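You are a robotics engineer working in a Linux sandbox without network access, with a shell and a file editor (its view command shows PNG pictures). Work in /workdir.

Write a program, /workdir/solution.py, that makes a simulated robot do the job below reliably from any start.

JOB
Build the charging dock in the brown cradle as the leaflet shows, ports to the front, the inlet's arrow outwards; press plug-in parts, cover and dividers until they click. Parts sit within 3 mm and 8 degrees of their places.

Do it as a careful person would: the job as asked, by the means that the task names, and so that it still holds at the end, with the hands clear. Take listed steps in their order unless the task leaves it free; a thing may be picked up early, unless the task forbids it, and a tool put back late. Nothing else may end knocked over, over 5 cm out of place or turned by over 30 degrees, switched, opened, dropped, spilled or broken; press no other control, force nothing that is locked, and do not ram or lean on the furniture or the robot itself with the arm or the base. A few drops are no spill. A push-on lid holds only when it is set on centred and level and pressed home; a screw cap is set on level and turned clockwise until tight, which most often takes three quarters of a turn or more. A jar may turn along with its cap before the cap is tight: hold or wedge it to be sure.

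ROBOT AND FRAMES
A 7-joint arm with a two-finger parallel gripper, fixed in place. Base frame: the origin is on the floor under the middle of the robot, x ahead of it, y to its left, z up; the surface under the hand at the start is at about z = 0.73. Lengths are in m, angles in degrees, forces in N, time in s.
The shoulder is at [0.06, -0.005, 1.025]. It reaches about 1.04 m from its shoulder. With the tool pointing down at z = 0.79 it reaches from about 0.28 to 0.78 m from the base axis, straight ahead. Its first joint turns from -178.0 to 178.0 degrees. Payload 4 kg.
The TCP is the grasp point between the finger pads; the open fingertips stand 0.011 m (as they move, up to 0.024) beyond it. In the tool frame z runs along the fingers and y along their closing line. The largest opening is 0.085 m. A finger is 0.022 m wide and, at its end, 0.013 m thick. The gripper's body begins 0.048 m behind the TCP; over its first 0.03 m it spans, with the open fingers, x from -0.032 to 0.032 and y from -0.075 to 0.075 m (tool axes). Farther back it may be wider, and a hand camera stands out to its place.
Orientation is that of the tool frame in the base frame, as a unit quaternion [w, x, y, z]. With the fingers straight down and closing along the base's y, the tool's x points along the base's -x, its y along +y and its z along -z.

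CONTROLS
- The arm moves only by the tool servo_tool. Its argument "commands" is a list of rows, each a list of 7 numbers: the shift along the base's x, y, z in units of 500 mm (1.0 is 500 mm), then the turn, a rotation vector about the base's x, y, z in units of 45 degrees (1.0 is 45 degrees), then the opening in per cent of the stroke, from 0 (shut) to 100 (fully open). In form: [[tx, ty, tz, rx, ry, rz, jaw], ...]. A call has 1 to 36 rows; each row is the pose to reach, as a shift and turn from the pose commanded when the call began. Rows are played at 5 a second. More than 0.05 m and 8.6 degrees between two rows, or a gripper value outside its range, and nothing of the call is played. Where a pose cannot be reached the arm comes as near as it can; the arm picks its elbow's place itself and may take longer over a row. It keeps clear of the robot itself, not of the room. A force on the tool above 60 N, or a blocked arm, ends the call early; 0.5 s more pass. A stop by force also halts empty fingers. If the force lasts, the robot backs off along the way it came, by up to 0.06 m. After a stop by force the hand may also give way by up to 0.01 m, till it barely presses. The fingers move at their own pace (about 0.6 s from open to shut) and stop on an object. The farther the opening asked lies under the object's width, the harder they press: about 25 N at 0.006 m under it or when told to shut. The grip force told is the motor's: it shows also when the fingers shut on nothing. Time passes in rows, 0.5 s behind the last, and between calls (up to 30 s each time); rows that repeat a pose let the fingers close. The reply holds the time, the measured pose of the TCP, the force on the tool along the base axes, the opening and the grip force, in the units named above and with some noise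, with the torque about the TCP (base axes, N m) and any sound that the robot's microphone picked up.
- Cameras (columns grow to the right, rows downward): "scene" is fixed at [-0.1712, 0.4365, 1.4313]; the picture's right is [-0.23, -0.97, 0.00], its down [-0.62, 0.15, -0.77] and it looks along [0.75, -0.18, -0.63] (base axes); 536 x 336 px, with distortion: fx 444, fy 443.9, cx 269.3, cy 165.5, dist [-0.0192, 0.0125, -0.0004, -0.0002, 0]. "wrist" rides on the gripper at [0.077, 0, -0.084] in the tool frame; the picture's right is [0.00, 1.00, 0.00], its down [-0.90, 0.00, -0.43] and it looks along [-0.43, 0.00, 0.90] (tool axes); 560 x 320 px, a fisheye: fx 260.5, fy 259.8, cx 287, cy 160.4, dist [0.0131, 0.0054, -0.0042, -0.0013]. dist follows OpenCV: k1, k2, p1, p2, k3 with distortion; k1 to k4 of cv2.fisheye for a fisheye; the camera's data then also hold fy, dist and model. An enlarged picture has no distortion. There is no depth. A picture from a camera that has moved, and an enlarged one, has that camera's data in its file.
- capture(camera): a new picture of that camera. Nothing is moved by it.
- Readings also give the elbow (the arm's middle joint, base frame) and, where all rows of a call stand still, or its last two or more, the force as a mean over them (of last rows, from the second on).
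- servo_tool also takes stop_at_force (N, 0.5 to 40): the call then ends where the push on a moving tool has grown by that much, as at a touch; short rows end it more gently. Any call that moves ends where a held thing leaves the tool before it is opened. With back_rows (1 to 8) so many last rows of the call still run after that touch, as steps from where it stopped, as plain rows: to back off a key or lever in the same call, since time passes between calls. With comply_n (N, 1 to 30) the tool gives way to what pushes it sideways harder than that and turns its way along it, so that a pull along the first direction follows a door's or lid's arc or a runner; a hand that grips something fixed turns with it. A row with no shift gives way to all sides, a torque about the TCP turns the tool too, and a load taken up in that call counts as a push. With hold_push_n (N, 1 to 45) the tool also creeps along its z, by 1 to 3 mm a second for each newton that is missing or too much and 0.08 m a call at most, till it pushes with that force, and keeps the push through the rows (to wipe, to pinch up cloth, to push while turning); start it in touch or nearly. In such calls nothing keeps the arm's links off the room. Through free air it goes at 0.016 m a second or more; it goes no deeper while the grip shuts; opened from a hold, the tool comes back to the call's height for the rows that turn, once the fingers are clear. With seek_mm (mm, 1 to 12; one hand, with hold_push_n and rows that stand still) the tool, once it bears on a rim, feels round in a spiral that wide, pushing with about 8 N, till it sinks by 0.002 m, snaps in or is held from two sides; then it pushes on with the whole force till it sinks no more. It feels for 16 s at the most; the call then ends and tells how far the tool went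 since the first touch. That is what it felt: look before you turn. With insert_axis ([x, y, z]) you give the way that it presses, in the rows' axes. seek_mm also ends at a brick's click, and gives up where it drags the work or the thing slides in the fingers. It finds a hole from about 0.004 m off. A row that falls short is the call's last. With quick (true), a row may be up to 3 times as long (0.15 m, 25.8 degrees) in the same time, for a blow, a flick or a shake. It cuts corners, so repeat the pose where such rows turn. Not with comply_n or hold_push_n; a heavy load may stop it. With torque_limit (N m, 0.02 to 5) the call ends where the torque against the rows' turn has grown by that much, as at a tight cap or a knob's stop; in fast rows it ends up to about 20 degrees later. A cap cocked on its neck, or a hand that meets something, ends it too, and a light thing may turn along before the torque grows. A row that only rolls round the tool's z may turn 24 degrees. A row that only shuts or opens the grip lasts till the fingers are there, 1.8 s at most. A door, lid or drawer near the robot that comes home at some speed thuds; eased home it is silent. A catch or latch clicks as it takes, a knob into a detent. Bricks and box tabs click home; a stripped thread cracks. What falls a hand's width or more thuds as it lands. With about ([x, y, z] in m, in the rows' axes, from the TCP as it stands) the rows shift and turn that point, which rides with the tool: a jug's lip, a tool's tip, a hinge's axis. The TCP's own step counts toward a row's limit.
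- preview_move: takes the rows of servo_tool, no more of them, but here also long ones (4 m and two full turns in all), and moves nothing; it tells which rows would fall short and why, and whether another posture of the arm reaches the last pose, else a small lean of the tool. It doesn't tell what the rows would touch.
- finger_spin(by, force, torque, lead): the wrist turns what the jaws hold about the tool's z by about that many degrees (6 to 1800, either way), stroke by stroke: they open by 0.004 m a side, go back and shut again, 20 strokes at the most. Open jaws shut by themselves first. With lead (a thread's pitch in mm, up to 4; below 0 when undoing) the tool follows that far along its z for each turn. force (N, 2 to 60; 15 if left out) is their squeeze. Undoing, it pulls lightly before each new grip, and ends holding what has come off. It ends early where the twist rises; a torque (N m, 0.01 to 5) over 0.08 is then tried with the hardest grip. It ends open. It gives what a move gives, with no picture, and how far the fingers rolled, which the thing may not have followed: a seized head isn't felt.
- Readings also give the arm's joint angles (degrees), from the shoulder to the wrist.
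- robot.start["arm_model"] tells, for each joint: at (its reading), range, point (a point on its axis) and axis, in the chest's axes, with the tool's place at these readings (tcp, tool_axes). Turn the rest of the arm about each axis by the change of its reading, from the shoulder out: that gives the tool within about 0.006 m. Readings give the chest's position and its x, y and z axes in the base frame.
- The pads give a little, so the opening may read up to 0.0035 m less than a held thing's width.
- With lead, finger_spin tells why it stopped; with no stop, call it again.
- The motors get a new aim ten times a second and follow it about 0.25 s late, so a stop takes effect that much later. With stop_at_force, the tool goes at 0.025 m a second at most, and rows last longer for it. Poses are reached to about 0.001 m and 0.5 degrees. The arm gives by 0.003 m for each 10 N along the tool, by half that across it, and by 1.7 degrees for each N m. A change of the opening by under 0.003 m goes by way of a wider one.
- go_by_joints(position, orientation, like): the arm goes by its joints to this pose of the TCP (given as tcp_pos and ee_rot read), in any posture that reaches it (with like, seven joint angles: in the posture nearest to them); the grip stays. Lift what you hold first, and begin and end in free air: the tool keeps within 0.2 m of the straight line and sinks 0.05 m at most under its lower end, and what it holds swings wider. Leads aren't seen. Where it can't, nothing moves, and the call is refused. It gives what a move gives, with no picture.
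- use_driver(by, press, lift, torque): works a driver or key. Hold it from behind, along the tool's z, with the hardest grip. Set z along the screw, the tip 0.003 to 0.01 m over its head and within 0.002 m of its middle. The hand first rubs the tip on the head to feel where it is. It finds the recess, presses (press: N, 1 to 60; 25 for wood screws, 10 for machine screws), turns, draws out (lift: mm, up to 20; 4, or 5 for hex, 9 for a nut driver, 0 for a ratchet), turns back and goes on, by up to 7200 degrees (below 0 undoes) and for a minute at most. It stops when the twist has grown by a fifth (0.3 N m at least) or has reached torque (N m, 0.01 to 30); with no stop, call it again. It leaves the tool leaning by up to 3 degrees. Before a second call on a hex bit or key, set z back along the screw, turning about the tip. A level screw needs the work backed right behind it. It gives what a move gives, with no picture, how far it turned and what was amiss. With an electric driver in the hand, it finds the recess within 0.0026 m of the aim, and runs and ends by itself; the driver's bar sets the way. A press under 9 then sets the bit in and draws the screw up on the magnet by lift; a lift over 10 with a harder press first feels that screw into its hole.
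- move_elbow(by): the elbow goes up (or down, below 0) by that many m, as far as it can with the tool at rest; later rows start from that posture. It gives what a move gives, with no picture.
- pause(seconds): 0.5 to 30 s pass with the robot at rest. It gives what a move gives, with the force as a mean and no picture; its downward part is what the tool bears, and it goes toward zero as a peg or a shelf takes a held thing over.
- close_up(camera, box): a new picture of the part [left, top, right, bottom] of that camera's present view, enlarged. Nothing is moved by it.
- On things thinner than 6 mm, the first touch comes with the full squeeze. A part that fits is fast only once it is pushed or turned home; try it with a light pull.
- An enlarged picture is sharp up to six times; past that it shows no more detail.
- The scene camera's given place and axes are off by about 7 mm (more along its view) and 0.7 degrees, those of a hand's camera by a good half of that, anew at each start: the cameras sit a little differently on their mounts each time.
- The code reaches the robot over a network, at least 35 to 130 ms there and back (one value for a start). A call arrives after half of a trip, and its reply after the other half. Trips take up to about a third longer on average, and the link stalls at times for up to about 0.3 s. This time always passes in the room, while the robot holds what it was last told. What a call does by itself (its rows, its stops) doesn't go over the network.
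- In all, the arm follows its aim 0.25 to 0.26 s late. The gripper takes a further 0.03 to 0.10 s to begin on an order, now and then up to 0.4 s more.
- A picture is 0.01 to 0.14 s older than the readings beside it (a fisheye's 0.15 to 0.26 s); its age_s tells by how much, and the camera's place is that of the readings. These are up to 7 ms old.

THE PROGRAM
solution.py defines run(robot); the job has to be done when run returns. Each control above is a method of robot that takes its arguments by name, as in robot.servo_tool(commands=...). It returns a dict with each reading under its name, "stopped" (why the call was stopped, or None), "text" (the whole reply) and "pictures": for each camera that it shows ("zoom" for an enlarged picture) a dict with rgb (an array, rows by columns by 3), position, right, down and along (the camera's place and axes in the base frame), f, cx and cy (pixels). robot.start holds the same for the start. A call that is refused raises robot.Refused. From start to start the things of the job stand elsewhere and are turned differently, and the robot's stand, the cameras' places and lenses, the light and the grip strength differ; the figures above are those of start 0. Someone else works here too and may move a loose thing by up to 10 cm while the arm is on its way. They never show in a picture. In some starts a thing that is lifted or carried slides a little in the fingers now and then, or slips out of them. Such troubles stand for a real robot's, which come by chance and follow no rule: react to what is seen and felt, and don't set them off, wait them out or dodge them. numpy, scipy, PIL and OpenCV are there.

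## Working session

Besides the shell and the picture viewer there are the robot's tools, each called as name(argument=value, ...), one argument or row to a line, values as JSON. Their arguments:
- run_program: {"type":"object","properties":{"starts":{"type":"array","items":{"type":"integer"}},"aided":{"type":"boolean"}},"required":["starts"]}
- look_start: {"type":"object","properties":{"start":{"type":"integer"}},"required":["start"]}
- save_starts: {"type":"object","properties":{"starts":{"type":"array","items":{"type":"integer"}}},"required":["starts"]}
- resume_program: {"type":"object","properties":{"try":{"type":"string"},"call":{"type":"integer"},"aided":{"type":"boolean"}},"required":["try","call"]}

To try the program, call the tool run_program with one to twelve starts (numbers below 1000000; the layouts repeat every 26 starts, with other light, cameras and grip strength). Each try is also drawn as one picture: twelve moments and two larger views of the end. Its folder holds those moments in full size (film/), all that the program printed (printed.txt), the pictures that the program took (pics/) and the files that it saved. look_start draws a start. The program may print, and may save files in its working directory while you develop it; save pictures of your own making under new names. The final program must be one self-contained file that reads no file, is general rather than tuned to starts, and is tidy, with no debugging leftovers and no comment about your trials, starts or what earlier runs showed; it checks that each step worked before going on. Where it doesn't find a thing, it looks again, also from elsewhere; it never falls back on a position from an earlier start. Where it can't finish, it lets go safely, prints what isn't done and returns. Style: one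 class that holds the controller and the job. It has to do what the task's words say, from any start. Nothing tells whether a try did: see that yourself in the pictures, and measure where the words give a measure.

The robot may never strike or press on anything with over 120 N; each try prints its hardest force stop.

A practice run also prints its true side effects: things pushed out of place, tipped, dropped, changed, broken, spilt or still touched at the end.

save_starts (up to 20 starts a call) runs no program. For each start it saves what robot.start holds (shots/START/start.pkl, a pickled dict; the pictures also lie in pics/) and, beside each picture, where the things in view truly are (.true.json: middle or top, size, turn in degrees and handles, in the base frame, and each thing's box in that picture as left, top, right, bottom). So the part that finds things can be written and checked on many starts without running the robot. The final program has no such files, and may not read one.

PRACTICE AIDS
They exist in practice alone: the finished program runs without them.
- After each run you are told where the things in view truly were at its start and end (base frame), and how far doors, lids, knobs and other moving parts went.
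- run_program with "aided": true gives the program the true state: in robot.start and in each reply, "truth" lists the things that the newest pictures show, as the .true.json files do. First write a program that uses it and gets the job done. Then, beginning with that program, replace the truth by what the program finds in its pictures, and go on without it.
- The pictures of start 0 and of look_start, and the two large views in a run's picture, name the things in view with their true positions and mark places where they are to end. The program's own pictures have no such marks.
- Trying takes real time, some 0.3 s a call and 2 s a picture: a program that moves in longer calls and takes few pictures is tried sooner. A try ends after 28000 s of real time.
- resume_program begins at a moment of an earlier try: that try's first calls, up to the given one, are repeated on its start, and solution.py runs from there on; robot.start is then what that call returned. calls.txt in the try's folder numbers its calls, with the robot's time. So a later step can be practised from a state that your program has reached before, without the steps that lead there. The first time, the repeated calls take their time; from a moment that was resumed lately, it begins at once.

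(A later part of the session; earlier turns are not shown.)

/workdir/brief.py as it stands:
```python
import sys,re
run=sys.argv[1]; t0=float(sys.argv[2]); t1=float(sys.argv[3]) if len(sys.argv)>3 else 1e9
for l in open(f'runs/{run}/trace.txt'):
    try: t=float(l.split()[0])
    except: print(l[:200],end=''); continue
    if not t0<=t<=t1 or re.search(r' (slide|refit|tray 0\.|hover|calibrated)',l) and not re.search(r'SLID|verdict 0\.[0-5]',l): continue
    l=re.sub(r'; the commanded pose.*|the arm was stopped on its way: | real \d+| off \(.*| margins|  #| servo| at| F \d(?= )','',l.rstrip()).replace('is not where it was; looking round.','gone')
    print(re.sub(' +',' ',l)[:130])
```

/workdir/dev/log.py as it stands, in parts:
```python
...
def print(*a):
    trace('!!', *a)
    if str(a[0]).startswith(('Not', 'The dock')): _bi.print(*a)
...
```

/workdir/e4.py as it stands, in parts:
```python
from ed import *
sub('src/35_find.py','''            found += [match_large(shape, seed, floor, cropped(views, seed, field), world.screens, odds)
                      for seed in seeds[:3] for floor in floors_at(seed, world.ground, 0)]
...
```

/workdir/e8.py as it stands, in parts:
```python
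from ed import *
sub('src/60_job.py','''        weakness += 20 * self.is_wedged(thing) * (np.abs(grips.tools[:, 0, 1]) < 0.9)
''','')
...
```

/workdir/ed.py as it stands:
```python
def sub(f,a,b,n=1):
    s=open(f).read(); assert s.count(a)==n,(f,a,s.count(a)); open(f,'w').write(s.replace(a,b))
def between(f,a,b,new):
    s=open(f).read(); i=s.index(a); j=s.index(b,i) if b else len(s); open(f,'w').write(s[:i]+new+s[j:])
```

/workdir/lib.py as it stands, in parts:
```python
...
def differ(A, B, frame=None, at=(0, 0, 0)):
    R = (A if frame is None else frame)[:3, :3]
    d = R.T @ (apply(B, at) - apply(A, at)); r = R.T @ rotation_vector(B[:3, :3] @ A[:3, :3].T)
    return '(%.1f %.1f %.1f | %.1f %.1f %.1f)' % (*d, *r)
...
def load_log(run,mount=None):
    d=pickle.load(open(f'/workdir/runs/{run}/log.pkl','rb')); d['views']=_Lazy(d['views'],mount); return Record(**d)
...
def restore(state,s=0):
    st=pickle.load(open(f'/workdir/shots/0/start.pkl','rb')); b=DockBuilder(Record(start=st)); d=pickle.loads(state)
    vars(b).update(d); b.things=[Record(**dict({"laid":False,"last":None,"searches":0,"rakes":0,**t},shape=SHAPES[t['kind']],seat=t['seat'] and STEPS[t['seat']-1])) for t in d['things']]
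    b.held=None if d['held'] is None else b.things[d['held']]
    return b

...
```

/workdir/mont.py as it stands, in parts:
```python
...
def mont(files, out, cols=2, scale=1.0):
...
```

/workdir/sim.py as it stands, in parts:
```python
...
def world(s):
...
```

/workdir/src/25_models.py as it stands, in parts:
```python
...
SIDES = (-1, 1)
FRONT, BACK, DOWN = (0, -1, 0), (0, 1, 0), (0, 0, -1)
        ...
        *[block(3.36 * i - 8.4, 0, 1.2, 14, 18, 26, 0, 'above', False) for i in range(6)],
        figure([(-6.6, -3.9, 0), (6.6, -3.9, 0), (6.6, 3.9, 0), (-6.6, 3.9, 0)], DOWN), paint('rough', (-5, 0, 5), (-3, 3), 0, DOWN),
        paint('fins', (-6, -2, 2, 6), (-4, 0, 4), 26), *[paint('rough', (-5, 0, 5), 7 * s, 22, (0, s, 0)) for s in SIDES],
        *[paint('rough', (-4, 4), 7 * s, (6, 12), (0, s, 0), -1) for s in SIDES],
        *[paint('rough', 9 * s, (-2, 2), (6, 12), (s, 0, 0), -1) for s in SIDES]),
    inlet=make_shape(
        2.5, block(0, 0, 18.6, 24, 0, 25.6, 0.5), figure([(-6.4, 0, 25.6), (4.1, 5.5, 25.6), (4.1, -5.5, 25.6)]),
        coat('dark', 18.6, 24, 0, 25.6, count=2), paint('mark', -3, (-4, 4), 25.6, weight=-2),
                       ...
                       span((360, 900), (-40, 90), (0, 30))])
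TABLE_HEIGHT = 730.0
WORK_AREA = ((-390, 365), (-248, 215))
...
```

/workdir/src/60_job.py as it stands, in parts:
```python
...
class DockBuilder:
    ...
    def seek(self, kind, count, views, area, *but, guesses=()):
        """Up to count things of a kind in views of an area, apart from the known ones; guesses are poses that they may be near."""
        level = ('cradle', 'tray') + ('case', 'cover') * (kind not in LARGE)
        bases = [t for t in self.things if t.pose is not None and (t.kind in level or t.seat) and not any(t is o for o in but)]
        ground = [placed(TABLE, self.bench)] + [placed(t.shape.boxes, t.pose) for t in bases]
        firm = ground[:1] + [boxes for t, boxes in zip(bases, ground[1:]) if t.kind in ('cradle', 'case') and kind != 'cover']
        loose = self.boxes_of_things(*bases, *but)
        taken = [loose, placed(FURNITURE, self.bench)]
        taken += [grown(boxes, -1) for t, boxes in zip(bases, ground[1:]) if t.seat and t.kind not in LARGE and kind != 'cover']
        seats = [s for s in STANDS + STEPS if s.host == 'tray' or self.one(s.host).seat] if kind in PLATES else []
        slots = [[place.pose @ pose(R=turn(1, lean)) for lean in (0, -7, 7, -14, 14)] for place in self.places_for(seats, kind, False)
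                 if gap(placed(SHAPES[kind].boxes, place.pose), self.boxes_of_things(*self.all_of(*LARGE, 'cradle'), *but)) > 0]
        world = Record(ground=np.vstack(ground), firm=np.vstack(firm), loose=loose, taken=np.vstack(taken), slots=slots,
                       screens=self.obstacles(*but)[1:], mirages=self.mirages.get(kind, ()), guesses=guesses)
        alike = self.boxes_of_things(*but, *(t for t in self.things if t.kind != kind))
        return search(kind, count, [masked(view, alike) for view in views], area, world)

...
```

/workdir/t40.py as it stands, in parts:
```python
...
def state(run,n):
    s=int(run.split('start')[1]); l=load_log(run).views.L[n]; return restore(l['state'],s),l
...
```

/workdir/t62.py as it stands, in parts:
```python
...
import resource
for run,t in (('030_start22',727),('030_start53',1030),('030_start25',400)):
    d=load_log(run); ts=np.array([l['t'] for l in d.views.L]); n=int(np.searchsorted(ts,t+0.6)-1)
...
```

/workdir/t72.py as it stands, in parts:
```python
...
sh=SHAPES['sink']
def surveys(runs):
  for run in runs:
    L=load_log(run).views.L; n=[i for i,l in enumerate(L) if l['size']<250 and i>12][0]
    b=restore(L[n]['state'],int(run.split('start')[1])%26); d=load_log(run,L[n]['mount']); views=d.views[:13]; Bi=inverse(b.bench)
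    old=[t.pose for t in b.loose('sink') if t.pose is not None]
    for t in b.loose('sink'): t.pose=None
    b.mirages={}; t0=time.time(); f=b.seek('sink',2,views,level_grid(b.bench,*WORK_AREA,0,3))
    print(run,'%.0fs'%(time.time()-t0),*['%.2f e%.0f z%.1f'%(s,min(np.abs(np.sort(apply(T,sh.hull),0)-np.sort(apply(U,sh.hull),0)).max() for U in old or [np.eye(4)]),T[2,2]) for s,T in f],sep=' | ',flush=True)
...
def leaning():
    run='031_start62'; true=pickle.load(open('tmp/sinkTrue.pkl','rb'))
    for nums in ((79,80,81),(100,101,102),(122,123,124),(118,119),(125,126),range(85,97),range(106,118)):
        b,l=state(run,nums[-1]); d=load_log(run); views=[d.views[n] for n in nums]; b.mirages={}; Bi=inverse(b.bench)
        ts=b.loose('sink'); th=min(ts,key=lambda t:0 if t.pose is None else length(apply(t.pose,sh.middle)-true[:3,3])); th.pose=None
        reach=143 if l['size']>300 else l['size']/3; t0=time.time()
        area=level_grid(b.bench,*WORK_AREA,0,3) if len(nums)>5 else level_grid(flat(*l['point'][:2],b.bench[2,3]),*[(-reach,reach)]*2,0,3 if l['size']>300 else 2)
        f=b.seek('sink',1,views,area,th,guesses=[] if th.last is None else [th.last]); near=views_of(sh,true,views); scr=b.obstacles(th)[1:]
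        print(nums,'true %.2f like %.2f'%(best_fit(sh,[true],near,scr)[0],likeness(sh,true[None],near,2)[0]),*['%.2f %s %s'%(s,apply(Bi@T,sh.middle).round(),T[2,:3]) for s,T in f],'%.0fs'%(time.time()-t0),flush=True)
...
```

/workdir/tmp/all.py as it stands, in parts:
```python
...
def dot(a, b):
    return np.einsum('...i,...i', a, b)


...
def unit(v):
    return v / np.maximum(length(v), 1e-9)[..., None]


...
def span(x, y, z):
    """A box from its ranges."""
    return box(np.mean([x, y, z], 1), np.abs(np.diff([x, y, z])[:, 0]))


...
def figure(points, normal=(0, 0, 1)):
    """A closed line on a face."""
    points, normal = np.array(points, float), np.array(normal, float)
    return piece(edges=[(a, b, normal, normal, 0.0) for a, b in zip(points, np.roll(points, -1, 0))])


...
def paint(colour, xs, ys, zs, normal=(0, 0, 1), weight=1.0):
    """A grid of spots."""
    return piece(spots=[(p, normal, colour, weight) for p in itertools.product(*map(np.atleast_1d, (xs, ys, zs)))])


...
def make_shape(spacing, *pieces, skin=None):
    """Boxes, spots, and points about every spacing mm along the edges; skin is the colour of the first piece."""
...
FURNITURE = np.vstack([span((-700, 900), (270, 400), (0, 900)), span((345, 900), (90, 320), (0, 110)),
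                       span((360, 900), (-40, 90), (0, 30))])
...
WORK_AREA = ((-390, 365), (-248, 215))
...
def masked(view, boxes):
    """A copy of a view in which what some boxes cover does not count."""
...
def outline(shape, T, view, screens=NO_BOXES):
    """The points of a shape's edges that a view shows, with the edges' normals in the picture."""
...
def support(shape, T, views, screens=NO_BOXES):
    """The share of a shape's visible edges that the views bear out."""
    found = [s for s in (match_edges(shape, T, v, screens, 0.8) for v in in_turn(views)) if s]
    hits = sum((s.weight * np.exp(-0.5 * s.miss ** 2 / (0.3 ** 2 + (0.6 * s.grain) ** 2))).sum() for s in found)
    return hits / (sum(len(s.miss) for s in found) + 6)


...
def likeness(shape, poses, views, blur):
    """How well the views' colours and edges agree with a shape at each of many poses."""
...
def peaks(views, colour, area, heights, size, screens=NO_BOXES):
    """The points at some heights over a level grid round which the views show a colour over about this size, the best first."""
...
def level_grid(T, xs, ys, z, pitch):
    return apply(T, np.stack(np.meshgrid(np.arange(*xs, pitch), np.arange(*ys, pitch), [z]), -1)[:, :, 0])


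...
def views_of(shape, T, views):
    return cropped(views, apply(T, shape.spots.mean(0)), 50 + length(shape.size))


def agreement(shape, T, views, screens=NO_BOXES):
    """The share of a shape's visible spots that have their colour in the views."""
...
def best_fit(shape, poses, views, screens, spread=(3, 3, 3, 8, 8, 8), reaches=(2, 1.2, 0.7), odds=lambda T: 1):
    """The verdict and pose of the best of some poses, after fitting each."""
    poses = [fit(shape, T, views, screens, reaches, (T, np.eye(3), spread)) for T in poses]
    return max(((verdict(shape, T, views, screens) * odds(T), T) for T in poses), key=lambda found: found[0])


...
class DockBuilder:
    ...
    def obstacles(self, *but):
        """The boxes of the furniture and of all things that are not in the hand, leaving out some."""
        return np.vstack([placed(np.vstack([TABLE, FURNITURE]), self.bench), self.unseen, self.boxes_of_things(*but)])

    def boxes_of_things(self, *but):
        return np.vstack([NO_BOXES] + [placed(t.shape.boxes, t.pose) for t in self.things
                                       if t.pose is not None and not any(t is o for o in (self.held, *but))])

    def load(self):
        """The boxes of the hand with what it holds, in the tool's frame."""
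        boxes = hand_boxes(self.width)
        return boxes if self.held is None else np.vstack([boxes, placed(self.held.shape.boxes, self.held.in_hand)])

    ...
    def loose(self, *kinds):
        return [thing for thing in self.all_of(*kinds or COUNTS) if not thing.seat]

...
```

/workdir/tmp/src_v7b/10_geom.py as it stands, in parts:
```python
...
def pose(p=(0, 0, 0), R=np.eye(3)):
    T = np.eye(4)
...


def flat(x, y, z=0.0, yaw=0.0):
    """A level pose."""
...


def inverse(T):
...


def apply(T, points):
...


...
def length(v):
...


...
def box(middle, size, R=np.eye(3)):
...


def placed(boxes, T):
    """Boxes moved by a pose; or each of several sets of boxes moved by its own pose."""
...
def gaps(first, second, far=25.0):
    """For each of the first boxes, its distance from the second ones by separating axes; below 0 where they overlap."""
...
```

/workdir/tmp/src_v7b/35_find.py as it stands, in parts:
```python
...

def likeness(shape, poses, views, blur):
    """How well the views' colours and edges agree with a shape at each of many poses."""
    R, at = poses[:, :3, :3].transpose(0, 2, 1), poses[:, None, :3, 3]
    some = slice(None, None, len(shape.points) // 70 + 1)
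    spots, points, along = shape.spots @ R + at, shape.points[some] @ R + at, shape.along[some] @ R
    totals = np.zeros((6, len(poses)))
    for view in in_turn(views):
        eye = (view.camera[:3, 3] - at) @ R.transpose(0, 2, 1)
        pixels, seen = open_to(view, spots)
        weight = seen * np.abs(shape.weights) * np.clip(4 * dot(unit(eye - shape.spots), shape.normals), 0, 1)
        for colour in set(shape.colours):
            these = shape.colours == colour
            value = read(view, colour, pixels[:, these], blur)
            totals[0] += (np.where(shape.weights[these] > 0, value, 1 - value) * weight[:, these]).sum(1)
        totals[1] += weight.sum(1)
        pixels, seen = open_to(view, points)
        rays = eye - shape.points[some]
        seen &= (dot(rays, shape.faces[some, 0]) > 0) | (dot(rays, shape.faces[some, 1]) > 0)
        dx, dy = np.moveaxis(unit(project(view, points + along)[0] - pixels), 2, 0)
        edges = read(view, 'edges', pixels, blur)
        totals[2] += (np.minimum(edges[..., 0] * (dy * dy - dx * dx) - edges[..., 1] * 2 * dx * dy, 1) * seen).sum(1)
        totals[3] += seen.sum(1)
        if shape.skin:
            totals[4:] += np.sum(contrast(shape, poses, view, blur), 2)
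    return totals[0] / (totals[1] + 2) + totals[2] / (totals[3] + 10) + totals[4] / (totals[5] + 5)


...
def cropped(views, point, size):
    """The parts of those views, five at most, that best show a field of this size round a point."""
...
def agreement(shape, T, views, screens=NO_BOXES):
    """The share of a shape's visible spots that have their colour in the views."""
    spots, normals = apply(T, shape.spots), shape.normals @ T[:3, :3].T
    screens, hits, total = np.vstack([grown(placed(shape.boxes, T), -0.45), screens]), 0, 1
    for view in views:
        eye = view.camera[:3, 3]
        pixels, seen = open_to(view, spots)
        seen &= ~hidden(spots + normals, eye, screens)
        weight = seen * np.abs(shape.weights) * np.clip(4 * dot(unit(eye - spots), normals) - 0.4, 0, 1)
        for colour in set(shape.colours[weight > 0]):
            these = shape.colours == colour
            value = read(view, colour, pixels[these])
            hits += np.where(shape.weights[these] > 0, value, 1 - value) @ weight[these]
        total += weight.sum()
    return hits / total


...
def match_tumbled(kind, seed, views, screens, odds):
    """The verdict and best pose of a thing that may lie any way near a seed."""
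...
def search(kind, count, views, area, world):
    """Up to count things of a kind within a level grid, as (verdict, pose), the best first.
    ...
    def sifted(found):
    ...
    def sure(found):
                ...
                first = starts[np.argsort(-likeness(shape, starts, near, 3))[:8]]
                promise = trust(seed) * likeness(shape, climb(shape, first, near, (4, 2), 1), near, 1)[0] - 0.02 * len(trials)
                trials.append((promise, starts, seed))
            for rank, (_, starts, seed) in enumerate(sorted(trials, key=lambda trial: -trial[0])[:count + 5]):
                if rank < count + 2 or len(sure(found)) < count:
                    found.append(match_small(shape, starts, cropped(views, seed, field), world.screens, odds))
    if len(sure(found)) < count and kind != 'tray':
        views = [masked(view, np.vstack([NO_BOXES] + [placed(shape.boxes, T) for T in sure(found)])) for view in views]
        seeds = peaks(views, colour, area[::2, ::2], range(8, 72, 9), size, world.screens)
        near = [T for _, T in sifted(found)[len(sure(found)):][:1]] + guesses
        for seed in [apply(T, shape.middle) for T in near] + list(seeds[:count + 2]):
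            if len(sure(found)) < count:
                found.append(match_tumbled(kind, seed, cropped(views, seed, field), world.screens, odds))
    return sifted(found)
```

View /workdir/tmp/a.png

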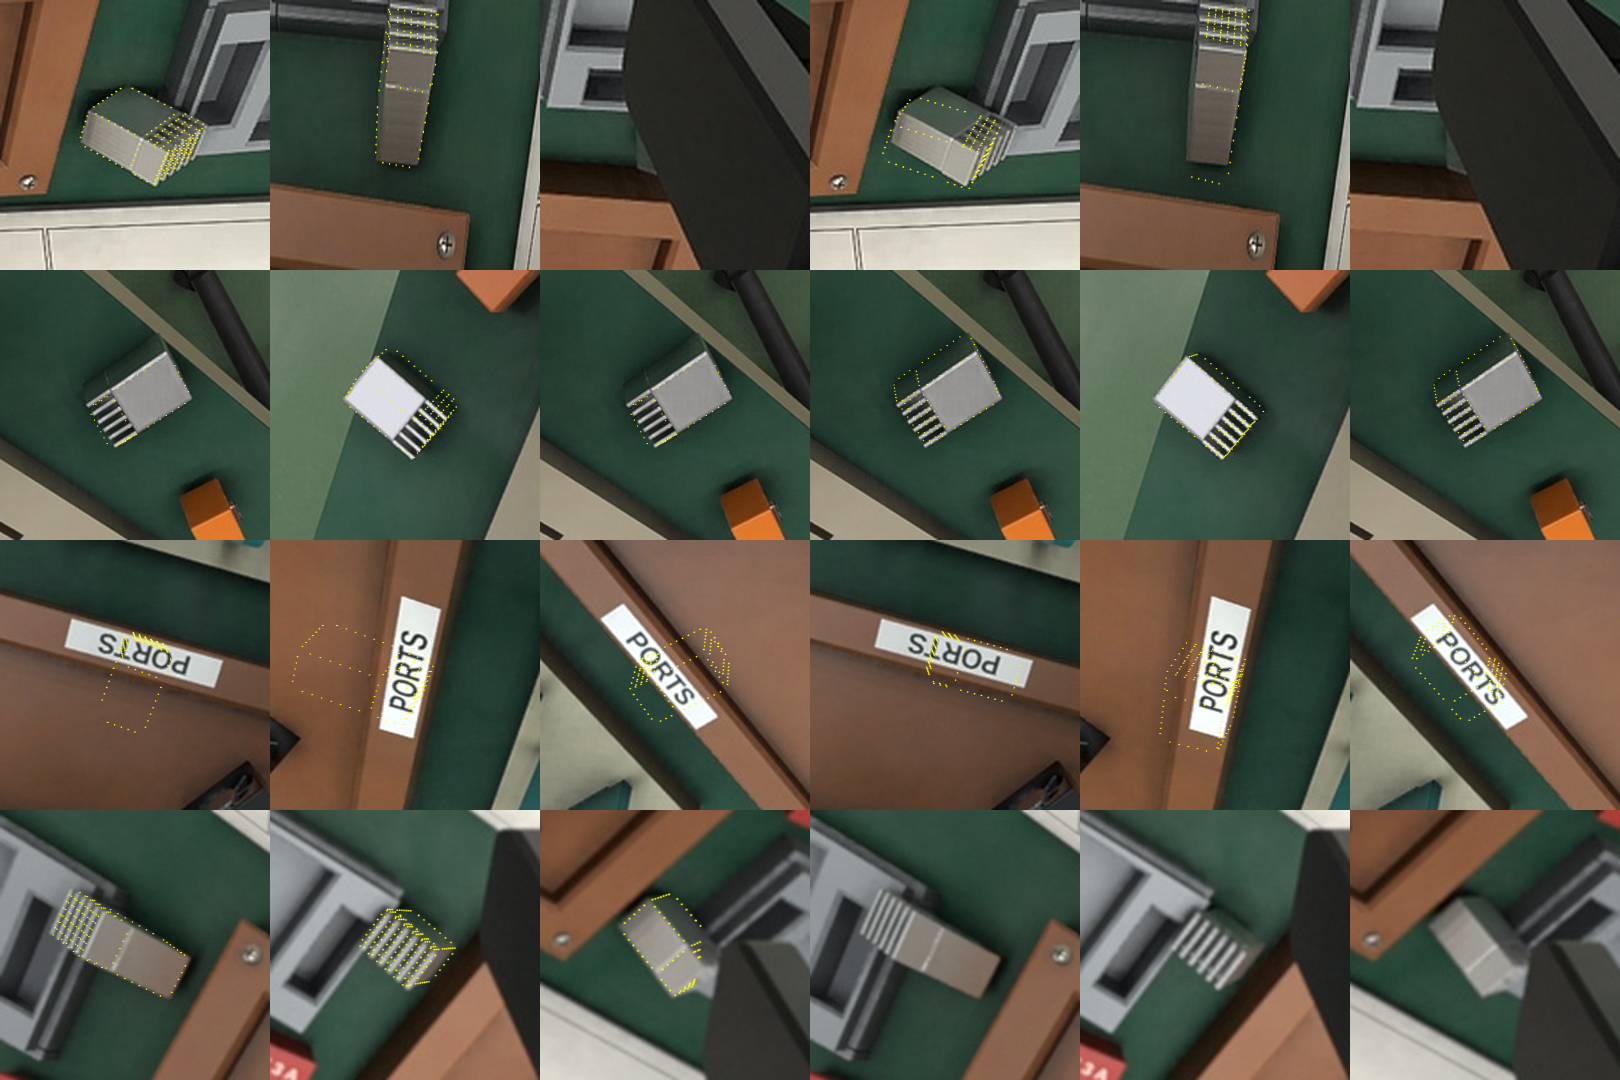

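```bash
cd /workdir; cat > t78.py <<'E'
from t72 import *
LAB=span((-25,25),(-43.5,-34.5),(15.9,16))
def test(b,views,area,true,label):
    Bi=inverse(b.bench); alike=np.vstack([b.boxes_of_things(*(t for t in b.things if t.kind!='sink')),placed(LAB,b.bench)])
    scr=b.obstacles()[1:]; taken=np.vstack([b.boxes_of_things(*[t for t in b.things if t.kind in('cradle','tray') or t.seat]),placed(FURNITURE,b.bench)])
    out=[]
    for colour in ('fins','pale','steel','grey','rough'):
        vs=[masked(v,alike) for v in views]
        seeds=peaks(vs,colour,area[::2,::2],range(8,72,9),14,scr)
        keep=gaps(np.array([box(s,(1,1,1)) for s in seeds]).reshape(-1,15),np.vstack([taken,b.boxes_of_things(*[t for t in b.things if t.kind in('cradle','tray') or not t.seat])]),8)>6 if len(seeds) else []
        seeds=seeds[keep]; e=length(apply(Bi,seeds)-true) if len(seeds) else np.array([])
        out.append('%s %s/%d'%(colour,[(int(i),int(e[i])) for i in np.nonzero(e<16)[0][:2]],len(seeds)))
    print(label,*out,flush=True)
for run,true in (('030_start25',(-13,-220,7)),('031_start77',(-13,-220,7)),('030_start24',(-134,20,16)),('031_start76',(-134,20,16))):
    L=load_log(run).views.L; n=[i for i,l in enumerate(L) if l['size']<250 and i>12][0]
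    b=restore(L[n]['state']); d=load_log(run,L[n]['mount'])
    for t in b.loose('sink'):
        if t.pose is not None and (t.pose[2,2]<0.9): t.pose=None
    test(b,d.views[:13],level_grid(b.bench,*WORK_AREA,0,3),true,run)
run='031_start62'; T=pickle.load(open('tmp/sinkTrue.pkl','rb'))
for nums in ((79,80,81),(100,101,102),(122,123,124),range(85,97),range(106,118)):
    b,l=state(run,nums[-1]); d=load_log(run); views=[d.views[n] for n in nums]
    ts=b.loose('sink'); th=min(ts,key=lambda t:0 if t.pose is None else length(apply(t.pose,sh.middle)-T[:3,3])); th.pose=None
    area=level_grid(b.bench,*WORK_AREA,0,3) if len(nums)>5 else level_grid(flat(*l['point'][:2],b.bench[2,3]),*[(-143,143)]*2,0,3)
    test(b,views,area,(-2,-60,15),nums)
E
python3 t78.py; cat src/10_geom.py | sed -n 60,143p
```

```text
030_start25 fins [(1, 12)]/264 pale [(8, 10)]/436 steel [(14, 8)]/508 grey [(84, 10)]/464 rough [(7, 10), (476, 14)]/744
031_start77 fins [(3, 8)]/297 pale [(1, 10)]/471 steel [(57, 12)]/531 grey [(88, 12), (312, 15)]/488 rough [(1, 8)]/737
030_start24 fins [(4, 14)]/375 pale [(64, 10)]/481 steel [(0, 8)]/530 grey [(8, 10)]/464 rough []/698
031_start76 fins [(5, 14), (105, 12)]/274 pale [(0, 2)]/428 steel []/452 grey [(0, 2)]/446 rough []/674
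(79, 80, 81) fins [(0, 13)]/51 pale [(6, 2)]/93 steel [(0, 8), (1, 13)]/121 grey [(0, 11)]/119 rough [(0, 13), (1, 8)]/160
(100, 101, 102) fins [(0, 14)]/44 pale []/89 steel [(0, 7), (1, 14)]/111 grey [(3, 12)]/95 rough [(0, 10), (1, 11)]/162
(122, 123, 124) fins [(0, 15), (8, 14)]/59 pale [(23, 7), (62, 11)]/126 steel [(0, 7)]/131 grey [(0, 7), (2, 11)]/111 rough [(1, 14), (2, 12)]/197
range(85, 97) fins [(4, 14)]/145 pale [(16, 7)]/372 steel [(7, 7), (26, 11)]/397 grey [(22, 7), (32, 11)]/338 rough [(0, 12), (35, 13)]/492
range(106, 118) fins [(0, 14)]/181 pale [(64, 11)]/406 steel [(9, 9)]/501 grey [(44, 11), (82, 8)]/399 rough [(0, 12), (4, 11)]/640
def tilt_of(T):
    return np.degrees(np.arccos(np.clip(T[2, 2], -1, 1)))


def wrapped(degrees):
    return (degrees + 180) % 360 - 180


def dot(a, b):
    return np.einsum('...i,...i', a, b)


def length(v):
    return np.sqrt(dot(v, v))


def unit(v):
    return v / np.maximum(length(v), 1e-9)[..., None]


# A set of boxes is an array of rows: middle (3), half sizes (3), axes (3 x 3, row by row).

SIGNS = np.array(list(itertools.product((-1.0, 1.0), repeat=3)))
NO_BOXES = np.zeros((0, 15))


def box(middle, size, R=np.eye(3)):
    return np.concatenate([middle, np.divide(size, 2), np.ravel(R)])[None]


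def placed(boxes, T):
    """Boxes moved by a pose; or each of several sets of boxes moved by its own pose."""
    R = T[..., None, :3, :3]
    middles, axes = (R @ boxes[..., :3, None])[..., 0] + T[..., None, :3, 3], R @ boxes[..., 6:].reshape(*boxes.shape[:-1], 3, 3)
    return np.concatenate([middles, boxes[..., 3:6], axes.reshape(*boxes.shape[:-1], 9)], -1)


def grown(boxes, by):
    return np.hstack([boxes[:, :3], boxes[:, 3:6] + by, boxes[:, 6:]])


def corners(boxes):
    axes = boxes[:, 6:].reshape(-1, 3, 3)
    return boxes[:, None, :3] + (SIGNS * boxes[:, None, 3:6]) @ axes.transpose(0, 2, 1)


def gaps(first, second, far=25.0):
    """For each of the first boxes, its distance from the second ones by separating axes; below 0 where they overlap."""
    least = np.full(len(first), float(far))
    spans = [(np.abs(b[:, 6:].reshape(-1, 3, 3)) @ b[:, 3:6, None])[..., 0] for b in (first, second)]
    for other, reach in zip(second, spans[1]):
        near = np.nonzero((np.abs(first[:, :3] - other[:3]) - spans[0] - reach).max(1) < least)[0]
        if len(near):
            A, B = first[near, 6:].reshape(-1, 3, 3).transpose(0, 2, 1), other[6:].reshape(3, 3).T
            across = np.cross(A[:, :, None], B).reshape(-1, 9, 3)
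            across = np.where(np.linalg.norm(across, axis=2, keepdims=True) > 0.05, unit(across), A[:, :1])
            axes = np.concatenate([A, np.broadcast_to(B, A.shape), across], 1)
            room = (np.abs(axes @ (first[near, :3] - other[:3])[..., None])
                    - np.abs(axes @ A.transpose(0, 2, 1)) @ first[near, 3:6, None] - np.abs(axes @ B.T) @ other[3:6, None])
            least[near] = np.minimum(least[near], room.max((1, 2)))
    return least


def gap(first, second, far=25.0):
    """The least distance between two sets of boxes."""
    return gaps(*sorted((first, second), key=len, reverse=True), far).min(initial=far)


def hidden(points, eye, boxes):
    """Which points have one of the boxes between them and the eye."""
    if not len(points):
        return np.zeros(0, bool)
    axes = boxes[:, 6:].reshape(-1, 3, 3)
    start = np.einsum('bi,bij->jb', eye - boxes[:, :3], axes)[..., None]

    def crossed(these, ends, margin):
        way, half = axes[these].transpose(2, 0, 1) @ (ends - eye).T + 1e-9, boxes[these, 3:6].T[..., None] + margin
        a, b = (-half - start[:, these]) / way, (half - start[:, these]) / way
        enter, leave = np.minimum(a, b).max(0), np.maximum(a, b).min(0)
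        return (enter < leave) & (enter < 1) & (leave > 0)

    middle = points.mean(0, keepdims=True)
    near = crossed(slice(None), middle, length(points - middle).max())[:, 0]
    return crossed(near, points, 0).any(0)
```

```bash
cd /workdir; python3 - <<'E'
from ed import *
sub('src/35_find.py',"""        seeds = peaks(views, colour, area[::2, ::2], range(8, 72, 9), size, world.screens)
        near = [T for _, T in sifted(found)[len(sure(found)):][:1]] + guesses
        for seed in [apply(T, shape.middle) for T in near] + list(seeds[:count + 2]):
            if len(sure(found)) < count:
                found.append(match_tumbled(kind, seed, cropped(views, seed, field), world.screens, odds))
""","""        seeds = [apply(T, shape.middle) for T in [T for _, T in sifted(found)[len(sure(found)):][:1]] + guesses]
        signs, room = ((colour, 'rough', 'steel'), 6) if kind == 'sink' else ((colour,), 0)
        for sign in signs:
            points = peaks(views, sign, area[::2, ::2], range(8, 72, 9), size, world.screens)
            free = gaps(box((0, 0, 0), (1, 1, 1)) + np.pad(points, ((0, 0), (0, 12))), np.vstack([world.taken, world.ground]), 8) > room
            for seed in seeds + list(points[free][:count + 2]):
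                if len(sure(found)) < count:
                    found.append(match_tumbled(kind, seed, cropped(views, seed, field), world.screens, odds))
            if len(sure(found)) == count:
                break
            seeds = []
""")
sub('src/60_job.py',"""        return search(kind, count, [masked(view, alike) for view in views], area, world)""",
"""        alike = np.vstack([alike, placed(LABEL, self.bench)]) if kind == 'sink' else alike
        return search(kind, count, [masked(view, alike) for view in views], area, world)""")
sub('src/25_models.py',"""TABLE_HEIGHT = 730.0""","""LABEL = span((-25, 25), (-43.5, -34.5), (15.9, 16))
TABLE_HEIGHT = 730.0""")
E
cat > t79.py <<'E'
from t72 import *
surveys(['030_start24','030_start25','031_start77','031_start76','030_start22'])
E
(python3 t79.py > tmp/s79.txt 2>&1 &); time python3 t72.py l; cat tmp/s79.txt
```

```text
(79, 80, 81) true 0.67 like 0.79 0.54 [-11. -36.  29.] [-0.    0.04 -1.  ] 25s
(100, 101, 102) true 0.66 like 0.81 0.60 [ -1. -61.  15.] [-0.01  0.54 -0.84] 24s
(122, 123, 124) true 0.70 like 0.92 0.64 [ -2. -60.  15.] [ 0.01  0.58 -0.82] 24s
(118, 119) true 0.83 like 1.18 0.77 [ -2. -60.  15.] [-0.   -0.57 -0.82] 7s
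(125, 126) true 0.84 like 1.29 0.78 [ -2. -61.  15.] [-0.    0.58 -0.82] 4s
range(85, 97) true 0.75 like 0.96 0.61 [ -1. -60.  14.] [-0.09  0.58 -0.81] 24s
range(106, 118) true 0.71 like 0.90 0.64 [ -2. -60.  15.] [ 0.01  0.58 -0.82] 30s
030_start24 | 41s | 0.82 e0 z1.0 | 0.66 e5 z0.7
030_start25 | 29s | 0.80 e0 z1.0 | 0.66 e8 z-0.0
031_start77 | 32s | 0.75 e0 z1.0 | 0.42 e113 z0.2
031_start76 | 26s | 0.65 e3 z1.0 | 0.61 e263 z0.8
real	2m18.559s
user	2m17.012s
sys	0m1.923s
```

```bash
cd /workdir; cat > t80.py <<'E'
from t72 import *
run='031_start77'
L=load_log(run).views.L; n=[i for i,l in enumerate(L) if l['size']<250 and i>12][0]
b=restore(L[n]['state']); d=load_log(run,L[n]['mount']); views=d.views[:13]; Bi=inverse(b.bench)
b2=restore(load_log('030_start25').views.L[n]['state']); U=[t.pose for t in b2.loose('sink') if t.pose[2,2]<0.5][0]; U=b.bench@inverse(b2.bench)@U
for t in b.loose('sink'): t.pose=None
scr=b.obstacles()[1:]; near=views_of(sh,U,views); s,T=best_fit(sh,[U],near,scr); ims=[]
print(len(near),s,differ(U,T),[('%.2f/%.2f'%(support(sh,T,[v],scr),agreement(sh,T,[v],scr))) for v in near],[likeness(sh,T[None],near,k) for k in (3,2,1)])
for k in range(4):
    seed=apply(T,sh.middle)+np.random.default_rng(k).normal(size=3)*5
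    s,W=match_tumbled('sink',seed,cropped(views,seed,74),scr,lambda T:1); print('%.2f'%s,apply(Bi@W,sh.middle).round(),W[2,:3],likeness(sh,W[None],near,2))
for P in (T,W):
  for v in (near*3)[:3]:
    im=cv2.resize(np.ascontiguousarray(v.rgb[:,:,::-1]),None,fx=3,fy=3,interpolation=cv2.INTER_CUBIC)
    for q in outline(sh,P,v).pixels: cv2.circle(im,tuple(int(round((c*3+1)*16)) for c in q),12,(0,255,255),-1,cv2.LINE_AA,4)
    ims.append(cv2.resize(im,(400,400)))
mont(ims,'tmp/a.png',3,1)
E
python3 t80.py; grep -a "sink" runs/031_start77/trace.txt | head -20 | cut -c1-150
```

```text
4 0.5766627259279145 (-0.4 0.4 0.2 | 0.7 0.1 1.3) ['0.62/0.87', '0.76/0.40', '0.56/0.21', '0.68/0.40'] [array([0.7]), array([0.75]), array([0.74])]
0.56 [ -16. -221.    8.] [-0.91 -0.33 -0.25] [0.95]
0.53 [ -15. -222.    8.] [ 0.9   0.35 -0.26] [0.98]
0.51 [ -16. -221.    6.] [ 0.93  0.21 -0.31] [1.]
0.57 [ -14. -221.    7.] [-0.03 -1.   -0.03] [0.73]
  70 found sink 0.78 [-160. -212.   14.] [-0.    0.01  1.  ]
  70 found sink 0.52 [  1. -32.  26.] [ 0.99  0.07 -0.13]
 165 found sink 0.56 [ -6. -38.  24.] [ 1.   -0.06  0.02]
 237 inspect sink 0.55 lead -0.00
 246 inspect sink 0.45
 246 !! The sink is not where it was; looking round.
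 272 found sink 0.53 [  -9. -202.    7.] [-0.07 -1.   -0.01]
 296 inspect sink 0.52 lead 0.00
 307 inspect sink 0.56 lead -0.00
 320 inspect sink 0.73 lead -0.00
 320 plan sink > None  cost 11.9 w 18.0 margins [6. 6.] tilts 0 0
 335 hover sink verdict 0.53 change (-0.1 0.3 0.3 | 1.3 0.1 -0.2) view 38
 340 gripped sink width 17.8 for 18.0 off (-0.3 -0.4 0.4 | 0.1 0.1 -0.1)
 355 put sink (0.3 0.0 -0.2 | -0.1 -0.2 0.0)
 616 === step 5 sink call 305 real 1487
 630 inspect sink 0.89 lead 0.00
 630 plan sink > board  cost 2.1 w 14.0 margins [6. 6.] tilts 1 0
 642 hover sink verdict 0.91 change (-0.2 0.1 0.6 | -0.9 0.8 0.2) view 66
 648 gripped sink width 13.9 for 14.0 off (0.5 -0.0 0.5 | 0.3 0.0 0.3)
 664 put sink (-0.1 0.3 1.0 | 0.0 0.0 -0.1)
```

View /workdir/tmp/a.png

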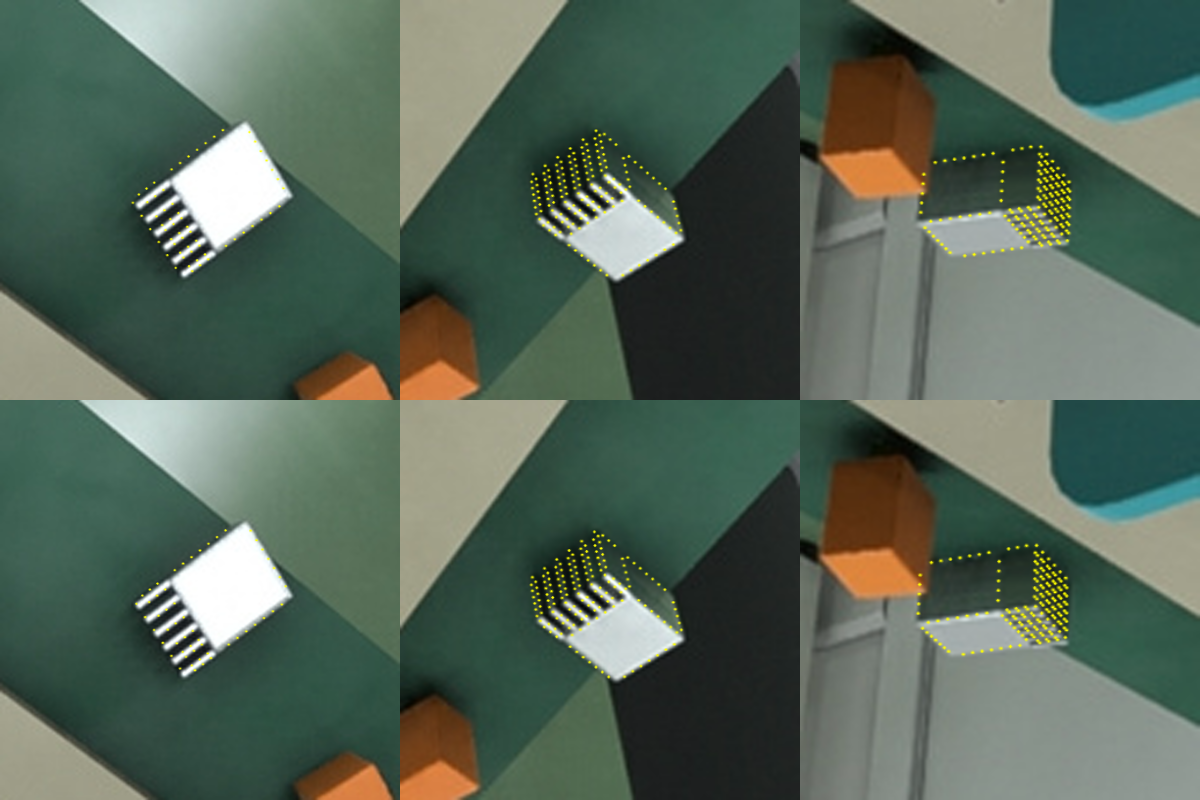

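```bash
cd /workdir; python3 - <<'E'
from ed import *
sub('src/35_find.py',"""def likeness(shape, poses, views, blur):""",'''def spot_weights(shape, poses):
    """How much each spot counts at each pose; the fins are bright only where they face up."""
    return np.abs(shape.weights) * np.where(shape.colours == 'fins', np.clip(2.5 * poses[..., 2, :3] @ shape.normals.T - 1.25, 0, 1), 1)


def likeness(shape, poses, views, blur):''')
sub('src/35_find.py',"""    totals = np.zeros((6, len(poses)))
""","""    totals, weights = np.zeros((6, len(poses))), spot_weights(shape, poses)
""")
sub('src/35_find.py',"weight = seen * np.abs(shape.weights) * np.clip(4 * dot(unit(eye - shape.spots)","weight = seen * weights * np.clip(4 * dot(unit(eye - shape.spots)")
sub('src/35_find.py',"weight = seen * np.abs(shape.weights) * np.clip(4 * dot(unit(eye - spots)","weight = seen * spot_weights(shape, T) * np.clip(4 * dot(unit(eye - spots)")
between('src/25_models.py',"        figure([(-6.6, -3.9, 0)","    inlet=make_shape(","""        figure([(-6.6, -3.9, 0), (6.6, -3.9, 0), (6.6, 3.9, 0), (-6.6, 3.9, 0)], DOWN), paint('rough', (-5, 0, 5), (-3, 3), 0, DOWN),
        paint('fins', (-6, -2, 2, 6), (-4, 0, 4), 26), paint('rough', (-4, 4), (-3, 3), 26, weight=0.7),
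        *[paint(sign, (-5, 0, 5), 7 * s, (20.5, 23.5), (0, s, 0), weight) for s in SIDES for sign, weight in (('fins', 1), ('rough', 0.5))],
        *[paint('rough', (-4, 4), 7 * s, (6, 12), (0, s, 0), -1) for s in SIDES],
        *[paint('rough', 9 * s, (-2, 2), (6, 12), (s, 0, 0), -1) for s in SIDES]),
""")
E
(python3 t79.py > tmp/s79.txt 2>&1; python3 t72.py i > tmp/sink_new_i.txt ) & time python3 t72.py l; wait; cat tmp/s79.txt tmp/sink_new_i.txt
```

```text
(79, 80, 81) true 0.66 like 0.75 0.52 [ -3. -38.  30.] [ 0.01 -0.06 -1.  ] 25s
(100, 101, 102) true 0.65 like 0.76 0.57 [ -1. -60.  15.] [-0.01  0.42 -0.91] 23s
(122, 123, 124) true 0.69 like 0.88 0.63 [ -2. -60.  15.] [ 0.01  0.58 -0.82] 25s
(118, 119) true 0.82 like 1.14 0.75 [ -2. -60.  16.] [-0.01 -0.58 -0.82] 10s
(125, 126) true 0.82 like 1.24 0.76 [ -2. -61.  16.] [-0.    0.57 -0.82] 6s
range(85, 97) true 0.74 like 0.93 0.68 [ -1. -60.  14.] [-0.01  0.57 -0.82] 35s
range(106, 118) true 0.70 like 0.87 0.64 [ -2. -60.  15.] [ 0.01 -0.57 -0.82] 34s
030_start24 | 18s | 0.83 e0 z1.0 | 0.74 e7 z0.8
030_start25 | 5s | 0.81 e0 z1.0 | 0.77 e0 z-0.0
031_start77 | 33s | 0.76 e0 z1.0 | 0.64 e114 z-0.0
031_start76 | 28s | 0.62 e0 z1.0 | 0.61 e264 z0.8
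030_start22 | 35s | 0.64 e2 z1.0 | 0.56 e2 z1.0
030_start20 0.88(0.87,0.91) 0.91(0.90,0.92) 0.88(0.89,0.86)
030_start21 0.91(0.92,0.90) 0.86(0.86,0.86)
030_start22 0.87(0.84,0.94) 0.90(0.92,0.87)
030_start23 0.89(0.85,0.97) 0.90(0.92,0.86)
030_start24 0.86(0.83,0.94) 0.07(0.20,0.01)
030_start25
030_start28 0.12(0.12,0.12) 0.91(0.91,0.90) 0.88(0.87,0.92) 0.86(0.86,0.88)
030_start29 0.83(0.80,0.90) 0.89(0.89,0.89)
030_start31 0.89(0.87,0.91) 0.19(0.10,0.69) 0.43(0.39,0.51) 0.91(0.91,0.90) 0.79(0.73,0.94) 0.85(0.84,0.85) 0.73(0.68,0.86) 0.76(0.70,0.91) 0.89(0.88,0.92) 0.88(0.86,0.91)
030_start53 0.89(0.88,0.92) 0.89(0.90,0.87)
031_start54 0.86(0.85,0.90) 0.87(0.87,0.87)
031_start56 0.90(0.90,0.90) 0.90(0.92,0.86)
031_start57 0.88(0.87,0.91) 0.87(0.86,0.89)
031_start61 0.86(0.82,0.92) 0.86(0.86,0.88)
031_start62 0.89(0.88,0.89) 0.89(0.88,0.90) 0.36(0.35,0.37) 0.35(0.43,0.23) 0.39(0.43,0.34) 0.43(0.40,0.50) 0.29(0.25,0.39) 0.52(0.55,0.45) 0.41(0.39,0.46) 0.36(0.42,0.26) 0.30(0.28,0.33) 0.32(0.36,0.24) 0.28(0.24,0.37) 0.43(0.40,0.49) 0.35(0.35,0.35)
031_start66 0.87(0.86,0.91) 0.85(0.81,0.92) 0.86(0.85,0.88)
031_start68 0.90(0.90,0.89) 0.90(0.91,0.89)
031_start69 0.87(0.87,0.88) 0.89(0.90,0.86)
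031_start74 0.92(0.91,0.94) 0.88(0.88,0.88)
031_start76 0.91(0.90,0.94) 0.18(0.15,0.27) 0.90(0.90,0.90)
031_start77 0.67(0.57,0.91) 0.50(0.42,0.70) 0.88(0.87,0.91) 0.82(0.78,0.90)
031_start79 0.89(0.88,0.93) 0.75(0.70,0.88)
real	2m41.804s
user	4m50.334s
sys	0m4.239s
```

```bash
cd /workdir; python3 brief.py 030_start28 0 3000 | grep -a -n "blue\|tray\|thud" | cut -c1-170 | head -70; for r in 010 014 015 016 017; do echo == $r; ls runs/${r}_start2; grep -a "blue" runs/${r}_start2/printed.txt runs/${r}_start2/trace.txt 2>/dev/null | head -14 | cut -c1-190; done
```

```text
4: 66 found blue 0.86 [-171. -150. 21.] [-0. -0.07 1. ]
5: 66 found blue 0.82 [ 109. -133. 8.] [0.01 1. 0. ]
6: 66 found blue 0.79 [-42. -11. 15.] [-0. 0.97 0.23]
33: 352 plan fuse > tray cost 6.9 w 11.0 [6. 6.] tilts 1 0
37: 398 inspect blue 0.93 lead 0.23
38: 398 plan blue > None cost 12.4 w 18.0 [3. 6.] tilts 12 0
39: 431 gripped blue width 18.3 for 18.0
41: 444 put blue (-0.3 -0.2 -0.2 | 0.2 -0.1 -0.4)
105: 910 === step 8 blue call 433
106: 926 inspect blue 0.89 lead 0.10
107: 926 plan blue > board cost 4.6 w 14.0 [6. 3.] tilts 4 0
108: 945 gripped blue width 14.1 for 14.0
110: 945 !! The blue has slipped out.
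112: 946 !! Trouble: the blue is no longer in the hand
113: 946 === step 8 blue call 451
114: 965 found blue 0.47 [-173. -159. 21.] [0.02 0.01 1. ]
118: 965 462 go_by False w 0.0 thud, thud
119:1054 found blue 0.52 [-157. -241. 18.] [0.58 0.81 0.06]
125:1099 inspect blue 0.86 lead 0.10
126:1109 inspect blue 0.87 lead 0.23
127:1109 plan blue > tray cost 15.4 w 18.0 [3. 6.] tilts 14 75
128:1128 gripped blue width 17.7 for 18.0
130:1215 !! Trouble: the tray was not where it had been
131:1215 === step 8 blue call 565
135:1243 put blue (-0.9 0.0 1.6 | -0.1 -0.1 -0.3)
136:1266 inspect blue 0.82 lead 0.17
137:1266 plan blue > board cost 4.4 w 14.0 [6. 3.] tilts 1 0
138:1279 gripped blue width 14.2 for 14.0
141:1300 put blue (0.7 1.0 -1.2 | 0.3 -0.4 0.3)
142:1306 after blue (0.0 0.1 -0.0 | -0.0 -0.0 0.8) 0.84 0.66 lead -0.00 view 128
151:1362 === step 10 blue call 647
152:1377 inspect blue 0.86 lead 0.13
153:1377 plan blue > board cost 3.6 w 14.0 [6. 6.] tilts 5 0
155:1393 gripped blue width 0.0 for 14.0
156:1396 !! Trouble: the fingers did not close well on the blue
157:1396 === step 10 blue call 665
158:1406 inspect blue 0.90 lead 0.22
159:1406 plan blue > tray cost 14.9 w 18.0 [6. 6.] tilts 15 75
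160:1435 gripped blue width 18.1 for 18.0
209:1720 !! Trouble: the tray was not where it had been
210:1720 === step 10 blue call 878
212:1734 put blue (0.2 -0.3 0.0 | 0.3 -0.1 0.0)
213:1754 inspect blue 0.85 lead 0.19
214:1754 plan blue > board cost 3.0 w 14.0 [6. 6.] tilts 1 0
215:1768 gripped blue width 14.1 for 14.0
218:1788 put blue (0.5 0.6 0.4 | -0.1 -0.1 0.2)
219:1793 after blue (0.6 1.2 -0.0 | 0.0 -0.0 0.3) 0.75 0.62 lead 0.00 view 160
220:1793 === step 11 blue call 919
221:1808 inspect blue 0.83 lead 0.24
222:1808 plan blue > tray cost 14.1 w 18.0 [6. 6.] tilts 48 30
224:1825 !! Trouble: the fingers met something the blue
225:1825 === step 11 blue call 935
226:1838 inspect blue 0.90 lead 0.18
227:1838 plan blue > tray cost 14.1 w 18.0 [6. 6.] tilts 32 45
229:1862 !! Trouble: the fingers met something the blue
230:1862 === step 11 blue call 952
231:1875 inspect blue 0.91 lead 0.30
232:1875 plan blue > tray cost 14.3 w 18.0 [6. 6.] tilts 18 60
233:1892 gripped blue width 17.9 for 18.0
252:1982 put blue (-0.3 -3.6 8.4 | 0.3 -0.0 0.2)
253:2003 inspect blue 0.81 lead 0.22
254:2003 plan blue > tray cost 15.4 w 18.0 [6. 6.] tilts 3 75
255:2020 gripped blue width 18.0 for 18.0
257:2042 put blue (0.3 -0.4 0.1 | -0.4 0.3 -0.0)
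258:2062 inspect blue 0.87 lead 0.20
259:2062 plan blue > board cost 4.5 w 14.0 [6. 1.7] tilts 1 0
260:2076 gripped blue width 14.3 for 14.0
263:2096 put blue (0.1 0.9 2.0 | 0.3 -0.2 0.1)
264:2101 after blue (0.6 0.7 0.0 | -0.0 0.0 0.3) 0.83 0.62 lead 0.00 view 179
== 010
calls.txt
film.png
log.pkl
printed.txt
solution.py
== 014
calls.txt
film.png
log.pkl
printed.txt
solution.py
texts.txt
trace.txt
runs/014_start2/printed.txt:Not fitted: blue, orange, blue, blue, orange, cover, divider, divider, divider, divider
runs/014_start2/trace.txt:  68 found blue 0.89 [392. 364. 751.]
runs/014_start2/trace.txt:  68 found blue 0.84 [602. 179. 738.]
runs/014_start2/trace.txt:  68 found blue 0.74 [582. 372. 745.]
runs/014_start2/trace.txt: 406 inspect blue 0.81 lead 0.12
runs/014_start2/trace.txt: 406 plan blue > None  cost 12.3 w 18.0 margins [3. 6.] tilts 13 0
runs/014_start2/trace.txt: 416 hover blue verdict 0.80 change (-0.2 0.4 0.0 | -0.2 0.0 0.1) view 45
runs/014_start2/trace.txt: 422 gripped blue width 18.0 for 18.0 off (-0.6 1.0 0.1 | 0.1 -0.4 0.3)
runs/014_start2/trace.txt: 436 put blue (0.1 -0.2 0.5 | -0.1 0.1 0.0)
runs/014_start2/trace.txt: 958 === step 8 blue call 455 real 1531
runs/014_start2/trace.txt: 974 inspect blue 0.87 lead 0.11
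runs/014_start2/trace.txt: 974 plan blue > board  cost 3.5 w 14.0 margins [6. 6.] tilts 6 0
runs/014_start2/trace.txt: 988 hover blue verdict 0.89 change (-0.1 0.4 0.0 | 0.7 0.7 -1.6) view 91
runs/014_start2/trace.txt: 994 gripped blue width 0.3 for 14.0 off (0.4 -0.7 -4.5 | 0.4 -0.5 0.1)
== 015
calls.txt
film.png
printed.txt
solution.py
texts.txt
trace.txt
== 016
calls.txt
film.png
printed.txt
solution.py
texts.txt
trace.txt
w0.png
w1.png
w2.png
w3.png
runs/016_start2/trace.txt: 984 [('blue p', [0.392, 0.364, 0.75], 135.0, 5, [0.737, 0.764])]
runs/016_start2/trace.txt: 986 [('blue p', [0.391, 0.365, 0.751], 135.0, 6, [0.738, 0.765])]
runs/016_start2/trace.txt: 987 [('blue p', [0.39, 0.365, 0.751], 136.0, 5, [0.737, 0.765])]
runs/016_start2/trace.txt: 989 [('blue p', [0.395, 0.371, 0.751], 135.0, 5, [0.737, 0.765])]
== 017
calls.txt
film.png
printed.txt
solution.py
texts.txt
trace.txt
w0.png
w1.png
w2.png
w3.png
runs/017_start2/trace.txt: 985 [('blue p', [0.392, 0.364, 0.75], 135.0, 5), ('teal d', [0.469, 0.356, 0.765], -45.0, 0), ('teal d', [0.503, 0.323, 0.765], -45.0, 0)]
runs/017_start2/trace.txt: 988 [('blue p', [0.391, 0.364, 0.753], 136.0, 4), ('teal d', [0.469, 0.356, 0.766], -45.0, 1), ('teal d', [0.502, 0.323, 0.767], -44.0, 1)]
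runs/017_start2/trace.txt: 989 [('blue p', [0.393, 0.367, 0.751], 136.0, 5), ('teal d', [0.47, 0.359, 0.765], -45.0, 1), ('teal d', [0.504, 0.326, 0.765], -44.0, 0)]
runs/017_start2/trace.txt: 990 [('blue p', [0.392, 0.366, 0.751], 136.0, 5), ('teal d', [0.469, 0.359, 0.765], -44.0, 0), ('teal d', [0.503, 0.325, 0.765], -44.0, 0)]
```

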